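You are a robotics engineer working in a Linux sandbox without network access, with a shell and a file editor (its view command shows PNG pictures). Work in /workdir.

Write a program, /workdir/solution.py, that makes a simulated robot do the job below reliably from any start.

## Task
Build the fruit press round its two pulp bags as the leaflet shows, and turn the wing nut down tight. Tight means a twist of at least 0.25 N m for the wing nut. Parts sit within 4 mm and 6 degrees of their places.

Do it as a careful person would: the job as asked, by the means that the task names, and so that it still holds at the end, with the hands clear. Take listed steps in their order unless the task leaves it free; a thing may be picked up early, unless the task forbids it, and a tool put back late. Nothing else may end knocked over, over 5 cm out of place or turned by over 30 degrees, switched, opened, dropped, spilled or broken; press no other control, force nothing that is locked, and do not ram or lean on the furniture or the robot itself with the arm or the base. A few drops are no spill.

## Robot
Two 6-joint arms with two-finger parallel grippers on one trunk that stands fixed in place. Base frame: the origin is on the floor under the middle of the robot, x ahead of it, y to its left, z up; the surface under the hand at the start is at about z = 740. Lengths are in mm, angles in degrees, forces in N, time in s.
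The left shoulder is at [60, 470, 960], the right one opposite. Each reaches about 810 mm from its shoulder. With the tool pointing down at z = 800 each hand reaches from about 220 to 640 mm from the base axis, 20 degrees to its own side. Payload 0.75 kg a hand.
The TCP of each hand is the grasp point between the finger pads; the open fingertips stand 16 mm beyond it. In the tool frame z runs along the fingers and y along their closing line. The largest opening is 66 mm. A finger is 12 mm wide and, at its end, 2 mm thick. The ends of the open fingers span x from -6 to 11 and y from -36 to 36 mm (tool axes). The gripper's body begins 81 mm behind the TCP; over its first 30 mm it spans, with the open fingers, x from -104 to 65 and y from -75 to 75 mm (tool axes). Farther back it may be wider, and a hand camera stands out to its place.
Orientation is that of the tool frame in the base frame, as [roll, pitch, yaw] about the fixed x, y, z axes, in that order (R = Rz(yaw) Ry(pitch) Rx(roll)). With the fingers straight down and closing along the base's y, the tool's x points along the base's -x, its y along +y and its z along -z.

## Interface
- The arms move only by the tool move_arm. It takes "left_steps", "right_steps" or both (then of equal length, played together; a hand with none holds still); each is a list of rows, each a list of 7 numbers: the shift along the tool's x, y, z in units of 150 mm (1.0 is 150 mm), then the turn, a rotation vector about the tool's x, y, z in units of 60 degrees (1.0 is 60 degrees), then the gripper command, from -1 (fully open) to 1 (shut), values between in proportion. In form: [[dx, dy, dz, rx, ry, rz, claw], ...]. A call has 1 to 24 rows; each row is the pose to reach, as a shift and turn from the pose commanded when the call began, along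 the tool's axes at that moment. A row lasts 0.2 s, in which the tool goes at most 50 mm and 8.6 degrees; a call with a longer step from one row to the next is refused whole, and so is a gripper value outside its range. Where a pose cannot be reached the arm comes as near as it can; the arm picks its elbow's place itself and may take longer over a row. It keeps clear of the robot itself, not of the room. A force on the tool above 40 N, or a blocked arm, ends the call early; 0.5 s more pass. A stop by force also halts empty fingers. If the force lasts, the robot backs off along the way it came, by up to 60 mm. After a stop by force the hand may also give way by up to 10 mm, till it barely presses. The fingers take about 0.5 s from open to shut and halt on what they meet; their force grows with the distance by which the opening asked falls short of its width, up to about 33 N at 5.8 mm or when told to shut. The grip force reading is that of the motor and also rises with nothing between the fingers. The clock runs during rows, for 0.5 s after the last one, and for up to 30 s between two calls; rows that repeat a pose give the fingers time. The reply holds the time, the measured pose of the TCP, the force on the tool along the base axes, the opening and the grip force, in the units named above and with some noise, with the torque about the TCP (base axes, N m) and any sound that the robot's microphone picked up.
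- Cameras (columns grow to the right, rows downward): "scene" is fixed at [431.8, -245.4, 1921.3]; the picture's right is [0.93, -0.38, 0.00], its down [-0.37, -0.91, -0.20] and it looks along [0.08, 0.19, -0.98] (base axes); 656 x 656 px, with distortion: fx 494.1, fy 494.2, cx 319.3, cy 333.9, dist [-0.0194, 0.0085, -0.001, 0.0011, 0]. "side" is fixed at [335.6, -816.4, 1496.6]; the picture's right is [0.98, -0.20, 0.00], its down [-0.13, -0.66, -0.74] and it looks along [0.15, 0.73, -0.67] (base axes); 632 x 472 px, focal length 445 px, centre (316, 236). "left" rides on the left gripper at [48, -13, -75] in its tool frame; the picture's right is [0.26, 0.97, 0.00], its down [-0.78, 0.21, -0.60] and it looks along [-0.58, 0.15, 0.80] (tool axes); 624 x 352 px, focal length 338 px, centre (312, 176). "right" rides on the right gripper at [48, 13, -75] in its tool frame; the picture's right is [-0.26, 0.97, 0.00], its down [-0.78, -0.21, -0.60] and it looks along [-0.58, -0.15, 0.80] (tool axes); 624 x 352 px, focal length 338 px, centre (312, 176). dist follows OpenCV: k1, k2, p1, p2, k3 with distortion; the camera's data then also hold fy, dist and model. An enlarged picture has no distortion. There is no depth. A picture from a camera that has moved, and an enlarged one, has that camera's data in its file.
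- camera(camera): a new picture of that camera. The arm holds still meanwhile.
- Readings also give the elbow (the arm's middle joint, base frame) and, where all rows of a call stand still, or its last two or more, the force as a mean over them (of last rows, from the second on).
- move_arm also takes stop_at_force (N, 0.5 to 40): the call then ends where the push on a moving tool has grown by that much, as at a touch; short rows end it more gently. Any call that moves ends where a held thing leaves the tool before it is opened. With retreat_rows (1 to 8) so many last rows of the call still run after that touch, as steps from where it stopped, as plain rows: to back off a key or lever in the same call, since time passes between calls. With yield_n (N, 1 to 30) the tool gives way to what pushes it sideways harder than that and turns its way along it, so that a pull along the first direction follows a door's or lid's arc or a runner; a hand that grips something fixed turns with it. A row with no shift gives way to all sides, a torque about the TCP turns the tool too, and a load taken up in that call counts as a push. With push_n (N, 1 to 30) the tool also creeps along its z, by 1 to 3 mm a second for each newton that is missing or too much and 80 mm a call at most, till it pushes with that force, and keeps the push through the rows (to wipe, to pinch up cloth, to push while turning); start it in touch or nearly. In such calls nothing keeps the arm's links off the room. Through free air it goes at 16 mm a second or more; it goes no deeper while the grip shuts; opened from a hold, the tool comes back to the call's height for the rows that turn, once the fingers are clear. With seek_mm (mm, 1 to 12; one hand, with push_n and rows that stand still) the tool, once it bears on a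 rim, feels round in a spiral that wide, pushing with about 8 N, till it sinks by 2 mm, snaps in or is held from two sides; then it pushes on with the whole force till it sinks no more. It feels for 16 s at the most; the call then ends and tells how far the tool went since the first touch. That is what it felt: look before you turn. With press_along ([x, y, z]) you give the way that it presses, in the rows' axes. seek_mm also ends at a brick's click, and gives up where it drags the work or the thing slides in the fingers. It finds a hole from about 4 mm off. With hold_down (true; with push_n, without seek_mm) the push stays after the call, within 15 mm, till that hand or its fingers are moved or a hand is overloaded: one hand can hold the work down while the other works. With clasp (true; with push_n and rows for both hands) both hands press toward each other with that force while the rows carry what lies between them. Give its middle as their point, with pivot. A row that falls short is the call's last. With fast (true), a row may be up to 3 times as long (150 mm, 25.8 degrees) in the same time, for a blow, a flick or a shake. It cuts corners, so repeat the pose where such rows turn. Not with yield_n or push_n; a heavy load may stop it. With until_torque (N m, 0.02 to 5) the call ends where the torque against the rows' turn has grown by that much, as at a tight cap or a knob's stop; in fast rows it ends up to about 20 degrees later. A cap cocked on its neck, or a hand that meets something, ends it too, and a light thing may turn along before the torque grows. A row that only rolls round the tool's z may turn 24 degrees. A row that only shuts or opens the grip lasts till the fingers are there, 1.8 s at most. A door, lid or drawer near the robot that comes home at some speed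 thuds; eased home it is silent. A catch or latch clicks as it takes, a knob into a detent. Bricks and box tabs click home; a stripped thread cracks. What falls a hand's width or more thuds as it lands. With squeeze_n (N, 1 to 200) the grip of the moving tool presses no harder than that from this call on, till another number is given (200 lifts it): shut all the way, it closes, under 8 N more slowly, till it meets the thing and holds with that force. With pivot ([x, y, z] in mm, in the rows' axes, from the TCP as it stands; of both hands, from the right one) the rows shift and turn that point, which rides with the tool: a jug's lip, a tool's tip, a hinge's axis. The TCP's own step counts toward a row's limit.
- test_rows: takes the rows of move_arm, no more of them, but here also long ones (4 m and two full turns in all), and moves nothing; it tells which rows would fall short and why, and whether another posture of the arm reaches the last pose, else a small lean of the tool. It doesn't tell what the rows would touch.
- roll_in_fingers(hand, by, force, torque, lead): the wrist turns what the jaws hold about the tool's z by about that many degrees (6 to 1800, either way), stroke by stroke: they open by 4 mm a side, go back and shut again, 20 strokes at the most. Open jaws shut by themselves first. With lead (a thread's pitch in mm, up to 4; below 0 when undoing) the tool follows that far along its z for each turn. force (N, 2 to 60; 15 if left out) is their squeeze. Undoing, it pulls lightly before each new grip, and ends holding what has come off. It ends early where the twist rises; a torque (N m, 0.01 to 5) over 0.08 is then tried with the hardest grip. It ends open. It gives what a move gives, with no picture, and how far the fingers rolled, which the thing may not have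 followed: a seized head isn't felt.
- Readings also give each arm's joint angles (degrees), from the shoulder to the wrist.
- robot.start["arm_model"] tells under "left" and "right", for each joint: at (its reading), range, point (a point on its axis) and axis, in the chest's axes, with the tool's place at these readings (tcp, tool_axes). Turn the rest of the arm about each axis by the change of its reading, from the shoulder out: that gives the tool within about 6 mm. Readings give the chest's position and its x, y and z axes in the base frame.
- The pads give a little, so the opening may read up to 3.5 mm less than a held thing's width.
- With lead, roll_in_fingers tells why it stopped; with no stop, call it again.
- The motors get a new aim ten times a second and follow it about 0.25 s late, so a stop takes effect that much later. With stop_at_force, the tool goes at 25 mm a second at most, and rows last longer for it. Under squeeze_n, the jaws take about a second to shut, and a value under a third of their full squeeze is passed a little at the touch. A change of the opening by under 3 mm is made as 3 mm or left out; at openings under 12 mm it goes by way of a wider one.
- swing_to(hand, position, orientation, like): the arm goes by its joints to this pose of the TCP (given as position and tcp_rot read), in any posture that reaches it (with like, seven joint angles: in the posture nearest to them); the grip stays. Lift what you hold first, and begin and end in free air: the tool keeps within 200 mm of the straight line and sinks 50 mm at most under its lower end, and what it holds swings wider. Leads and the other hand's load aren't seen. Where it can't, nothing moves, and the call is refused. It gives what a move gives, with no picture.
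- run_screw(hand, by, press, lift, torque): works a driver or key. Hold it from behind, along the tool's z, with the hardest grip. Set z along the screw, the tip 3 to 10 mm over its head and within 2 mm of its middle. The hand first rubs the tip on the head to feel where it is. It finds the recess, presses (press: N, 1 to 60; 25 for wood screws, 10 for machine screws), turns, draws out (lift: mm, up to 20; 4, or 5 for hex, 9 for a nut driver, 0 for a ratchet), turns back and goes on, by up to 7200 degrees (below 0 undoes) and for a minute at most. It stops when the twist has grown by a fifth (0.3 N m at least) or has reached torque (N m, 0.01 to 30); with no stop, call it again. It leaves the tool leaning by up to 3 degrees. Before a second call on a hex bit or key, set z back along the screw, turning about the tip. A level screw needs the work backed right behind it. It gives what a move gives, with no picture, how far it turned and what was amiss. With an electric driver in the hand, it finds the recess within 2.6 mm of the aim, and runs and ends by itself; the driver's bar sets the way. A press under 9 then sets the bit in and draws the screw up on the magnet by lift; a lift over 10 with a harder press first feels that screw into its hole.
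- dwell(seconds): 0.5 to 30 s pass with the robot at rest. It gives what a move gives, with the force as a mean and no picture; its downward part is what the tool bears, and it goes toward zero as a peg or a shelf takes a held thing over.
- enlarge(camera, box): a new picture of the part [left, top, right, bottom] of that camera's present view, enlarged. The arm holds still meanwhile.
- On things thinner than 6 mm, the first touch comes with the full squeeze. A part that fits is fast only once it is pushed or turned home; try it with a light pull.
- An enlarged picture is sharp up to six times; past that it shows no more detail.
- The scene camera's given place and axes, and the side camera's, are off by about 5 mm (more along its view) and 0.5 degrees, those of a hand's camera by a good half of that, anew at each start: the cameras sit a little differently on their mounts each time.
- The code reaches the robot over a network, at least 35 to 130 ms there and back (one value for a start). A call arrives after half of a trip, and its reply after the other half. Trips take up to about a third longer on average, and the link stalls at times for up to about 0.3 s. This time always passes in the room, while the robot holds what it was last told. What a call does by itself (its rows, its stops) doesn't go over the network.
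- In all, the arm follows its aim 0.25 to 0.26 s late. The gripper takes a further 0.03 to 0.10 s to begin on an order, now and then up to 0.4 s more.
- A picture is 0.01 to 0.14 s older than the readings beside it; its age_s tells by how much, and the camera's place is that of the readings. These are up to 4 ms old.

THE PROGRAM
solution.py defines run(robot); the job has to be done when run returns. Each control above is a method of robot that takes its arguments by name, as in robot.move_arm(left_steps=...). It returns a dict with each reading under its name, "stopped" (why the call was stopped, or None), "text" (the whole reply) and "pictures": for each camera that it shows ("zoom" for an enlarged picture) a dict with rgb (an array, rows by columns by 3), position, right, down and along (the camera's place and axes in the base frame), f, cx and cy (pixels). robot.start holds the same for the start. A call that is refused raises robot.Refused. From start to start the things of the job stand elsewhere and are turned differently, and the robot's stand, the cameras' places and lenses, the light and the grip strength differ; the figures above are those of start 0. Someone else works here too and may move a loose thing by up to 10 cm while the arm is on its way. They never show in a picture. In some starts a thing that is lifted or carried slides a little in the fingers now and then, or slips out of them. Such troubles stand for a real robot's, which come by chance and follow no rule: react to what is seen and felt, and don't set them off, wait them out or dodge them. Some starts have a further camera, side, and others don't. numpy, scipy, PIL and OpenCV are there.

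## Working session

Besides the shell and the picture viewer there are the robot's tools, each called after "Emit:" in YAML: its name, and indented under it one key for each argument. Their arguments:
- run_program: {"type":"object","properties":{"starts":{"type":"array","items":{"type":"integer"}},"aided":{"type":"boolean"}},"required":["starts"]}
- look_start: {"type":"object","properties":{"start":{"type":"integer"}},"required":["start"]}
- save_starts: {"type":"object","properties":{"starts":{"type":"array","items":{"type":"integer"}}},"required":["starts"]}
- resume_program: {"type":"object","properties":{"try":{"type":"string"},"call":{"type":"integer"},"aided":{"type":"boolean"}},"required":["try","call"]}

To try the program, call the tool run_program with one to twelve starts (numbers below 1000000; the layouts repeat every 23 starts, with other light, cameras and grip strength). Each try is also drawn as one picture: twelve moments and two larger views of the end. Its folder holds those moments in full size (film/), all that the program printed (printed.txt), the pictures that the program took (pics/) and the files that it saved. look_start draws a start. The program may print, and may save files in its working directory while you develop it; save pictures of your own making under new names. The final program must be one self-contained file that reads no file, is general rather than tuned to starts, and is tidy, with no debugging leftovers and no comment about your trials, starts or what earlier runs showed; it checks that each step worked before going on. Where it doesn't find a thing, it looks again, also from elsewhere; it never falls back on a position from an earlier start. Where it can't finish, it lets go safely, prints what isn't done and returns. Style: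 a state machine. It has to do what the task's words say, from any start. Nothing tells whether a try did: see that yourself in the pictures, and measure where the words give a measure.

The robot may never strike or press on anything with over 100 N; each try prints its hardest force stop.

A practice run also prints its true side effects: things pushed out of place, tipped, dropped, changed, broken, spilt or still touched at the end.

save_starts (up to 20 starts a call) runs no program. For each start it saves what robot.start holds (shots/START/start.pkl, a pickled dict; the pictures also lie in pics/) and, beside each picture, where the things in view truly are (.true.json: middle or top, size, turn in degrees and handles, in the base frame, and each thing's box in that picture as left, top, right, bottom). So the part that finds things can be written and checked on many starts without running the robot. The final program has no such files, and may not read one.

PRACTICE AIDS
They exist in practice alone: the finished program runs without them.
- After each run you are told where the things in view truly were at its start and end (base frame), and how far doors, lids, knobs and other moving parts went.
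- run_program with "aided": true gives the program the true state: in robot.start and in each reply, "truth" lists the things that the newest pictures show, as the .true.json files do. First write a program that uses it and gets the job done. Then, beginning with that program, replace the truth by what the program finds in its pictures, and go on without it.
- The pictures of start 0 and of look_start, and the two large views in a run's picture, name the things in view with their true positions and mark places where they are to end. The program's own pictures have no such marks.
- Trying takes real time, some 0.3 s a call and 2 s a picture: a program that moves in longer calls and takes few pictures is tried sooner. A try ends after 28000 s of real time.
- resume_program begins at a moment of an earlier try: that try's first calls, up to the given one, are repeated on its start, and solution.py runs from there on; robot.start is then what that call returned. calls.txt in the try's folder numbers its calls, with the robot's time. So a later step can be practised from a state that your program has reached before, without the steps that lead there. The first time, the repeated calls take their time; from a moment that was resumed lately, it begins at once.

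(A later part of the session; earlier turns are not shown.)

```bash
cd /workdir && ls && wc -l src/*.py && cat build.sh && ls runs | tail -30
```

```text
build.sh
dev.py
devlog.py
devstarts.py
dv.py
exp1.py
exp2.py
exp3.py
exp4.py
exp5.py
exp6.py
exp_arm.py
exp_arm2.py
exp_ba.py
exp_ba2.py
exp_fit.py
fv.py
kin.py
lg
lib.py
mock.py
mock0.py
off.py
pics
py
rs.py
runs
shots
solution.py
src
st
start0
tmp
tools_mont.py
tools_sub.py
   291 src/10_geometry.py
    20 src/20_kit.py
   163 src/25_parts.py
   343 src/30_vision.py
   144 src/35_finder.py
   202 src/40_arm_model.py
   232 src/45_arm.py
   369 src/50_planner.py
    84 src/52_nudging.py
    19 src/55_leaflet.py
   187 src/60_cell.py
   220 src/70_skills.py
   135 src/75_nut.py
   188 src/80_machine.py
  2597 total
#!/bin/bash
# usage: build.sh [extra dev files]; lib.py = the sources alone, solution.py = sources + extras
cd /workdir; cat src/*.py > lib.py; cat lib.py "$@" > solution.py
015_start13
015_start3
015_start5
015_start8
016_start5
017_start11
018_start1
018_start10
018_start11
018_start13
018_start16
018_start19
018_start2
018_start20
018_start23
018_start26
018_start36
018_start6
019_start24
019_start25
019_start29
019_start30
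019_start34
019_start35
019_start37
019_start38
019_start39
019_start46
019_start49
019_start50
```

```bash
cd /workdir && cat src/45_arm.py src/70_skills.py
```

```text
# ---------------------------------------------------------------- driving an arm

def read_pose(reply, hand):
    return pose(Rotation.from_euler("xyz", reply[f"{hand}_tcp_rot"], degrees=True).as_matrix(), reply[f"{hand}_position"])


class Slack:
    """How far the soft joints come to rest from their aim: they sag under weight and stick within a band.

    A Kalman filter for each joint follows an offset and the width of that band.
    """
    SAG = np.array([0, 0.135, 0.11, 0.2, 0.1, 0.2])
    SOFTNESS = np.degrees(1 / np.array([65, 120, 150, 20, 60, 15]))
    NOISE = np.array([0.07, 0.14, 0.22, 0.14, 0.2, 0.25])
    DRIFT = np.array([0.0003, 0.002, 0.002, 0.001, 0.001, 0.001])

    def __init__(self, hand):
        self.hand, self.weight = hand, 0.0
        self.state = np.column_stack([np.zeros(6), [0.12, 0.85, 0.35, 0.33, 0.33, 0.2]])
        self.covariance = np.array([spread([sigma, sigma]) for sigma in self.NOISE])

    def carry(self, weight):
        self.covariance[:, 0, 0] += (self.SOFTNESS * [0, 2, 1, 0.3, 0.5, 0.1] * (weight - self.weight)) ** 2
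        self.weight = weight

    def ways(self, change):
        return np.clip(change / self.NOISE, -1, 1)

    def lag(self, q, change):
        """Reading minus aim, at the end of a change of the joints."""
        own = gravity(self.hand, q)
        sag = self.SAG * own + self.SOFTNESS * (gravity(self.hand, q, self.weight) - own)
        return sag + self.state[:, 0] - self.state[:, 1] * self.ways(change)

    def learn(self, aim, q, change, travel):
        self.covariance[:, 0, 0] += np.minimum(self.DRIFT * travel, self.NOISE) ** 2 + (0.25 * self.NOISE) ** 2
        row = np.column_stack([np.ones(6), -self.ways(change)])
        gain = (self.covariance @ row[..., None])[..., 0]
        variance = (gain * row).sum(1) + self.NOISE ** 2
        moved = np.abs(change) > self.NOISE
        self.state += gain * (moved * (q - aim - self.lag(q, change)) / variance)[:, None]
        self.covariance -= gain[:, :, None] * gain[:, None] * (moved / variance)[:, None, None]


class Arm:
    """One arm with its gripper and camera. What it holds is load, a Part whose pose is in the tool frame."""

    def __init__(self, robot, hand):
        self.robot, self.hand = robot, hand
        self.aim = read_pose(robot.start, hand)
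        self.calibration = Calibration(hand, inv(self.aim) @ camera_pose(robot.start["pictures"][hand]))
        self.slack, self.claw, self.load, self.width = Slack(hand), -1.0, None, 0.0
        self.sample = View.of(robot.start["pictures"][hand], np.eye(4))
        self.read(robot.start)

    def read(self, reply):
        rough = np.delete(reply[f"{self.hand}_joint angles"], 2)
        self.q = joints_near(self.hand, rough, read_pose(reply, self.hand))
        self.opening = reply[f"{self.hand}_opening"]

    @property
    def tool(self):
        return self.calibration.tool(self.q)

    @property
    def shoulder(self):
        return self.calibration.frames(self.q)[0][:3, 3]

    @property
    def parked(self):
        return np.abs(joints_near(self.hand, self.q, self.aim) - PARKED).max() < 5

    @property
    def held(self):
        """The load where it is in the world."""
        return Part(self.load.kind, self.tool @ self.load.pose)

    def hold(self, load):
        self.load = load
        self.slack.carry(load.kind.weight if load else 0.0)

    def solids(self, q=None, opening=None):
        """The arm's bodies, without its load."""
        frames = self.calibration.frames(self.q if q is None else q)
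        hand = finger_solids(self.opening if opening is None else opening) + HAND_SOLID
        return hand.at(frames[6]) + FOREARM_SOLID.at(frames[2]) + UPPER_ARM_SOLID.at(frames[1])

    def room(self, q, obstacles, most=30.0):
        """How far the hand, its load and the forearm are from the obstacles at the readings q."""
        frames = self.calibration.frames(q)
        points = [hand_points(frames[6], self.opening), apply(frames[2], FOREARM_BALLS[:, :3])]
        radii = [HAND_BALLS[:, 3], FOREARM_BALLS[:, 3]]
        if self.load:
            points.append(apply(frames[6] @ self.load.pose, self.load.kind.dots))
            radii.append(np.zeros(len(self.load.kind.dots)))
        return obstacles.gap(np.concatenate(points, -2), np.concatenate(radii), most).min(-1)

    def joints(self, T, near):
        """The readings for a tool pose, in the wrist posture of the readings near."""
        both = self.calibration.joints(T)
        apart = np.nan_to_num(np.abs(both - near).max(-1), nan=np.inf)
        if apart.min() > 90:
            raise OutOfReach(f"a pose is out of the {self.hand} arm's reach")
        return both[apart.argmin()]

    def follow(self, tools, near):
        """The readings for a row of tool poses, beginning near the readings given."""
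        return list(itertools.accumulate(tools, lambda q, T: self.joints(T, q), initial=near))[1:]

    def swing(self, *stops):
        """Goes through the readings stops by the joints."""
        aims = [joints_near(self.hand, self.q, self.aim)]
        for before, q in zip([self.q, *stops], stops):
            aim, last = q - self.slack.lag(q, q - before), aims[-1]
            if last[4] * aim[4] < 0:
                parts = (last[4] - np.sign(last[4]) * np.array([14, -14])) / (last[4] - aim[4])
                near, far = last + np.outer(parts.clip(0, 1), aim - last)
                self.play(forward(self.hand, np.vstack([aims, self.leg(last, near)])[1:]))
                self.pass_straight_wrist(near, far)
                aims = [far]
            aims += [*self.leg(aims[-1], aim), aim]
        self.play(forward(self.hand, np.array(aims[1:])))
        if (np.abs(self.q - stops[-1]) > [25, 12, 12, 12, 12, 25]).any():
            raise Trouble(f"the {self.hand} arm did not get where it was sent")

    def leg(self, start, end):
        """Joint angles from start to end, in steps that a row can make."""
        way = forward(self.hand, np.linspace(start, end, 41))
        steps = np.linalg.norm(twist(inv(way[:-1]) @ way[1:]).reshape(-1, 2, 3), axis=2)
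        return np.linspace(start, end, int(max((40 * steps / [46, 8]).max(), np.abs(end - start).max() / 12)) + 2)[1:]

    def pass_straight_wrist(self, start, end):
        """Bends the wrist over to its other side, which tool poses alone do not make sure of."""
        T = forward(self.hand, end)
        try:
            reply = self.robot.swing_to(hand=self.hand, position=T[:3, 3].tolist(), like=np.insert(end, 2, 0).tolist(),
                                        orientation=Rotation.from_matrix(T[:3, :3]).as_euler("xyz", degrees=True).tolist())
        except self.robot.Refused:
            self.play(forward(self.hand, self.leg(start, end)))
        else:
            self.conclude(reply, T)

    def conclude(self, reply, aim):
        """Takes in the reply to a move; after a stop the arm aims at where it is."""
        self.read(reply)
        self.aim = forward(self.hand, self.q) if reply["stopped"] else aim
        if reply["stopped"]:
            raise Stopped(f"the {self.hand} arm stopped: {reply['stopped']}")

    def play(self, aims, **options):
        """Sends the tool through aims (base frame), one for each row."""
        rows = int(max(np.linalg.norm(twist(inv(self.aim) @ aims[0]).reshape(2, 3), axis=1) / [48, 8.3])) + 1
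        aims = np.vstack([between(self.aim, aims[0], np.arange(1, rows + 1) / rows), aims[1:]])
        for some in np.split(aims, range(24, len(aims), 24)):
            steps = np.c_[twist(inv(self.aim) @ some) / [150, 150, 150, 60, 60, 60], np.full(len(some), self.claw)]
            self.conclude(self.robot.move_arm(**{f"{self.hand}_steps": steps.tolist()}, **options), some[-1])

    def glide(self, *tools, pace=14.0, spin=4.0, free=True, **options):
        """Moves the tool on straight lines through world poses, by up to pace mm and spin degrees a row.
        Free: it touches nothing."""
        path, changes, here = [self.q], [], self.tool
        for T in tools:
            step, first = twist(inv(here) @ T), len(path) - 1
            count = int(max(np.linalg.norm(step[:3]) / pace, np.linalg.norm(step[3:]) / spin)) + 1
            for stop in between(here, T, np.arange(1, count + 1) / count):
                path.append(self.joints(stop, path[-1]))
                changes.append(path[-1] - path[max(first, len(path) - 1 - int(20 / pace + 1))])
            here = T
        aims = path[1:] - self.slack.lag(np.array(path[1:]), np.array(changes))
        self.play(forward(self.hand, np.vstack([aims, aims[-1]])), **options)
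        if free:
            self.slack.learn(aims[-1], self.q, changes[-1], np.abs(path[-1] - path[0]).sum())

    def miss(self, T, point):
        """Where a point (tool frame) is, from where it would be with the tool at T."""
        return (self.tool - T)[:3] @ np.append(point, 1)

    def settle(self, T, point, tolerance, tries=4):
        """Aims at T again until a point (tool frame) is near enough; height counts less."""
        for _ in range(tries):
            if np.linalg.norm(self.miss(T, point) * [1, 1, 0.4]) < tolerance:
                break
            self.glide(T)

    def lower(self, T, point):
        """Lowers the tool to T, pushing a little where it stays high; tells whether a point (tool frame) got there."""
        push = 0.0
        for _ in range(3):
            self.glide(shift(-push * Z) @ T, pace=7, free=False)
            miss = self.miss(T, point)
            if not 2.5 < miss[2] < 9:
                break
            push += min(miss[2], 5)
        return miss[2] < 3.5 and np.hypot(*miss[:2]) < 7

    def set_jaws(self, opening):
        claw, aims = float(np.clip(1 - 2 * opening / FULL_OPENING, -1, 1)), np.array([self.aim] * 2)
        if claw != self.claw or abs(opening - self.opening) > 3:
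            self.claw = claw
            try:
                self.play(aims, squeeze_n=200)
            except Stopped:
                self.play(aims)

    def sight(self, tool, opening, part, cover):
        """How many stretches of a part's edges the camera would see with the tool at a pose."""
        self.sample.T, self.sample.cover = tool @ self.calibration.mount, finger_solids(opening).grown(2).at(tool)
        return self.sample.shown(part.edges, cover + part.core).sum()

    def picture(self, cover=Solids()):
        """A view from the hand's camera, placed by the calibration."""
        picture = self.robot.camera(camera=self.hand)["pictures"][self.hand]
        self.q = joints_near(self.hand, self.q, camera_pose(picture) @ inv(self.calibration.given_mount))
        view = View.of(picture, np.eye(4))
        view.q, view.opening, view.others = self.q, self.opening, cover
        return self.place(view)

    def place(self, view):
        """Gives one of this arm's views the pose that the calibration expects."""
        view.T, view.doubt = self.calibration.expect(view.q)
        view.cover = finger_solids(view.opening).grown(2).at(self.calibration.tool(view.q)) + view.others
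        return view

    def calibrate(self, view, built, cover=Solids()):
        """Learns from the fixed things in one of this arm's views; tells whether it showed them clearly."""
        fit = locate_camera(self.place(view), built, cover)
        if fit:
            self.calibration.learn(view.q, view.T, fit.information)
            view.cover = finger_solids(view.opening).grown(2).at(view.T @ inv(self.calibration.mount)) + view.others
        return fit is not None


# ---------------------------------------------------------------- handling parts

# How far off a part may be at first and at worst: on the bench, in the other hand, in the jaws, in the press.
ON_BENCH = (2.5, 2.5, 2, 2.5, 2.5, 3), (10, 10, 4, 6, 6, 12)
OFFERED = (2, 2, 2, 2.5, 2.5, 2.5), (6, 6, 6, 10, 10, 10)
IN_JAWS = (2.5, 1.5, 2.5, 3, 4, 3), (7, 3, 7, 9, 18, 9)
JUST_SEEN = (1.5, 1.5, 1.5, 1.5, 2, 1.5), (5, 3, 5, 5, 15, 5)
IN_PLACE = (2, 2, 2, 2, 2, 3), (7, 7, 14, 10, 10, 10)


def check_hold(arm):
    """Makes sure that the load is still between the jaws."""
    if arm.opening < 4:
        kind = arm.load.kind
        arm.hold(None)
        raise Trouble(f"the {kind.name} has left the {arm.hand} hand")


def close_in(cell, taking, sigmas, cover):
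    """From the outer end of its way in, an arm comes up to the part, measuring it as it goes."""
    arm, part, views = taking.arm, taking.part, []
    guess, obstacles = Part(part.kind, part.pose), cell.obstacles(part)
    for offset in taking.way.shifts[::-1]:
        arm.glide(shift(offset) @ taking.tool)
        views.append(arm.picture(cover))
        views[-1].doubt = Calibration.SCATTER
        seen = cell.measure(guess, views, shift(guess.middle), *sigmas, obstacles)
        if seen.quality > CLEAR_FIT:
            part.pose = seen.pose
    if seen.quality < CLEAR_FIT:
        raise Trouble(f"the {part.kind.name} is not where it was")
    if (obstacles + cover).gap(hand_points(taking.tool, taking.opening), HAND_BALLS[:, 3], 0).min() < -4:
        raise Trouble(f"the {part.kind.name} lies otherwise than it seemed")
    arm.glide(taking.tool, pace=10)


def take(cell, taking, sigmas, cover):
    """An arm closes in on the part and grips it."""
    arm, part = taking.arm, taking.part
    close_in(cell, taking, sigmas, cover)
    arm.settle(taking.tool, PAD, 1.5, 2)
    grasp = inv(part.pose) @ arm.tool
    arm.set_jaws(0)
    arm.width = taking.width
    if not -8 < arm.opening - arm.width < 9:
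        raise Trouble(f"the {arm.hand} hand did not get hold of the {part.kind.name}")
    arm.hold(Part(part.kind, inv(grasp)))


def look_in_hand(cell, arm, grasp=None):
    """Finds how the load sits in the jaws, which may have squared it to a grasp or let it swivel.
    Gives how far it has moved, in mm and degrees together."""
    check_hold(arm)
    before, other = arm.load.pose, cell.other(arm).solids()
    seats = between(before, before if grasp is None else inv(grasp), np.array([1, 0.5, 0]))
    swivels = shift(PAD) @ turn(Y, np.array([15, -15, 30, -30, 45, -45])) @ shift(-PAD) @ seats[0]
    views = [arm.picture(other), cell.zoom(arm.held.middle, 110, (arm.solids() + other).grown(3))]
    views[0].doubt, views[1].doubt = np.zeros((6, 6)), 4 * views[1].doubt
    seen = cell.measure(Part(arm.load.kind, arm.tool @ seats[0]), views, arm.tool @ shift(PAD), *IN_JAWS, Solids(),
                        arm.tool @ np.vstack([seats[1:], swivels]))
    arm.load.pose = inv(arm.tool) @ seen.pose if seen.quality > CLEAR_FIT else seats[0]
    # A block's two sides differ by less than a picture shows; the opening tells which one the jaws hold.
    if arm.load.kind is BLOCK and (arm.opening > 22.1) != (abs(arm.load.pose[1, 2]) > 0.7):
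        arm.load.pose = arm.load.pose @ turn(Y, 90)
    arm.width = max(arm.width, arm.opening + 1)
    return np.linalg.norm(twist(inv(before) @ arm.load.pose))


def back_off(cell, arm, liked, extra=Solids()):
    """Moves an arm, with its load, out of a tight spot."""
    way = way_out(arm, arm.tool, arm.q, arm.opening, cell.obstacles() + extra, liked, arm.load)
    try:
        arm.glide(*(way.outward(arm.tool) if way else [shift(50 * unit(liked[0])) @ arm.tool]))
    except OutOfReach:
        arm.swing(arm.q + 7 * LIFT)


def pick(cell, taking):
    arm = taking.arm
    arm.set_jaws(taking.opening)
    cell.travel(arm, taking.way.q[-1], taking.way.q)
    take(cell, taking, ON_BENCH, cell.other(arm).solids())
    cell.loose.remove(taking.part)
    back_off(cell, arm, [Z])
    look_in_hand(cell, arm, taking.grasp)


def slide(cell, nudge):
    """Slides a part along the bench with the shut fingers."""
    arm, part = nudge.arm, nudge.part
    change = nudge.outcome @ inv(part.pose)
    arm.set_jaws(0)
    cell.travel(arm, nudge.way.q[-1], nudge.way.q)
    close_in(cell, nudge, ON_BENCH, cell.other(arm).solids())
    arm.glide(*shift([nudge.bearing, nudge.bearing + nudge.stroke]) @ nudge.tool, pace=8, free=False)
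    arm.glide(shift(nudge.stroke - 0.3 * nudge.bearing) @ nudge.tool, free=False)
    part.pose = change @ part.pose
    back_off(cell, arm, backward(arm.tool))


def hand_over(cell, giver, q, taking):
    """The giver holds its load out at the readings q, and the other arm takes it."""
    taker = taking.arm
    if giver.room(q, taker.solids()) < 25:
        cell.park(taker)
    cell.travel(giver, q)
    giver.glide(giver.calibration.tool(q))
    if look_in_hand(cell, giver) > 12:
        raise Trouble(f"the {giver.load.kind.name} has moved in the hand")
    taking.part.pose = giver.held.pose
    taker.set_jaws(taking.opening)
    if not cell.go(taker, taking.way.q[-1]):
        raise Trouble(f"the {taker.hand} arm finds no way to the other hand")
    try:
        take(cell, taking, OFFERED, giver.solids())
    finally:
        giver.load.pose = inv(giver.tool) @ taking.part.pose
    giver.hold(None)
    giver.set_jaws(giver.width + 2 * STAND_OFF)
    back_off(cell, giver, backward(giver.tool)[1:], taker.solids() + taker.held.solids)
    taker.glide(taker.tool)
    look_in_hand(cell, taker, taking.grasp)


def measure_load(cell, arm, sigmas):
    """Finds the load next to the press, so that the arm's readings tell where it is."""
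    check_hold(arm)
    views = cell.press_views(arm.held.solids)
    seen = cell.measure(arm.held, views, arm.tool @ shift(PAD), *sigmas, cell.cover)
    if seen.quality < CLEAR_FIT:
        raise Trouble(f"the {seen.kind.name} does not show clearly in the hand")
    arm.load.pose = inv(arm.tool) @ seen.pose


def let_go(arm, putting):
    arm.hold(None)
    arm.set_jaws(arm.width + 2 * LET_GO)
    arm.glide(*putting.way_back.outward(arm.tool))


def put(cell, arm, job, putting, placed):
    """Sets the load into its place, trying again where it catches, and lets it go; placed is the part there."""
    kind, other, place = job.kind, cell.other(arm), inv(cell.press) @ putting.goal
    foot = -np.ptp(apply(place, kind.corners)[:, 2]) / 2 * place[2, :3]

    def tool_at(height, offset=0.0):
        return shift(height * Z + offset) @ cell.press @ place @ inv(arm.load.pose)

    def load_point(point):
        return apply(arm.load.pose, point[None])[0]

    sweep = [*putting.way_in.q, *putting.way_back.q]
    poised = Part(kind, shift(job.poised * Z) @ putting.goal)
    cell.travel(arm, putting.way_in.q[-1], sweep)
    edges = poised.edges.points
    cell.watch(other, edges[np.argsort(edges[:, 2])[:2 * len(edges) // 3]][::2],
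               cell.cover + arm.solids(arm.joints(tool_at(job.poised), sweep[0])),
               Solids.union(arm.solids(q) for q in sweep) + poised.solids + arm.held.solids)
    arm.glide(tool_at(job.poised + 4, putting.way_in.shifts[1]))
    planned = arm.load.pose
    measure_load(cell, arm, IN_JAWS)
    if np.linalg.norm(twist(inv(planned) @ arm.load.pose)) > 10:
        raise Trouble(f"the {kind.name} has moved in the hand")
    arm.glide(tool_at(job.poised + 4, putting.way_in.shifts[0]), tool_at(job.poised + 4))
    first = max(job.entry - 12, putting.drop)
    for attempt in range(6):
        measure_load(cell, arm, JUST_SEEN)
        dither = 0.4 * attempt * heading(137 * attempt)
        arm.glide(tool_at(job.poised, dither))
        arm.settle(tool_at(job.poised, dither), load_point(foot), job.play)
        heights = np.linspace(first, putting.drop, 1 + int(np.ceil((first - putting.drop) / 45)))
        if all(arm.lower(tool_at(height, dither), load_point(foot)) for height in heights):
            measure_load(cell, arm, JUST_SEEN)
            miss = arm.miss(tool_at(putting.drop), load_point(foot))
            if miss[2] < 4 and np.hypot(*miss[:2]) < 4:
                placed.pose = cell.press @ place
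                return let_go(arm, putting)
        arm.glide(tool_at(job.poised + 4), free=False)
    raise Trouble(f"the {kind.name} does not go into its place")


def lay_down(cell, arm):
    """Sets the load on a free spot of the mat: handily if it can, else as it hangs under the hand."""
    kind = arm.load.kind
    for rest in (kind.rests[0], kind.resting(-arm.load.pose[2, :3]), *kind.rests[1:3]):
        job = laying(arm, kind, rest, cell.obstacles())
        putting = plan_putting(arm, arm.load, arm.width, job, cell.obstacles())
        if putting:
            break
    else:
        raise Trouble(f"the {kind.name} cannot be laid down as it is held")
    tool = putting.goal @ inv(arm.load.pose)
    cell.travel(arm, putting.way_in.q[-1], putting.way_in.q)
    poised = shift(job.poised * Z) @ tool
    arm.glide(*putting.way_in.outward(poised)[::-1], poised)
    arm.lower(shift(putting.drop * Z) @ tool, PAD)
    laid = Part(kind, shift(putting.goal[2, 3] * Z - arm.held.middle[2] * Z) @ arm.held.pose)
    cell.loose.append(laid)
    let_go(arm, putting)
    return laid


def inspect(cell, part):
    """The part as it sits at or near its place in the press, and whether that is near enough.
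    While it does not seem so, each arm in turn takes a closer look."""
    place, ring = inv(cell.press) @ part.pose, part.kind in (SLEEVE, HOOP, NUT)
    others = turn(Z, np.array([30, 60, 90, 120, 150])) if part.kind is NUT else np.zeros((0, 4, 4))
    for arm in (None, *sorted(cell.arms, key=lambda arm: -arm.tool[0, 3])):
        if arm:
            cell.park(cell.other(arm), part.solids)
            cell.watch(arm, part.edges.points[::2], cell.cover, Solids(), part.solids)
        views = cell.press_views(part.solids)
        part.pose = cell.press @ place
        seen = cell.measure(part, views, shift(part.middle), *IN_PLACE, cell.cover, part.pose @ others)
        error = twist(inv(part.pose) @ seen.pose)
        if seen.quality > CLEAR_FIT and np.linalg.norm(error[:3]) < 4 and np.linalg.norm(error[3:5 if ring else 6]) < 6:
            return seen, True
    return seen, False
```

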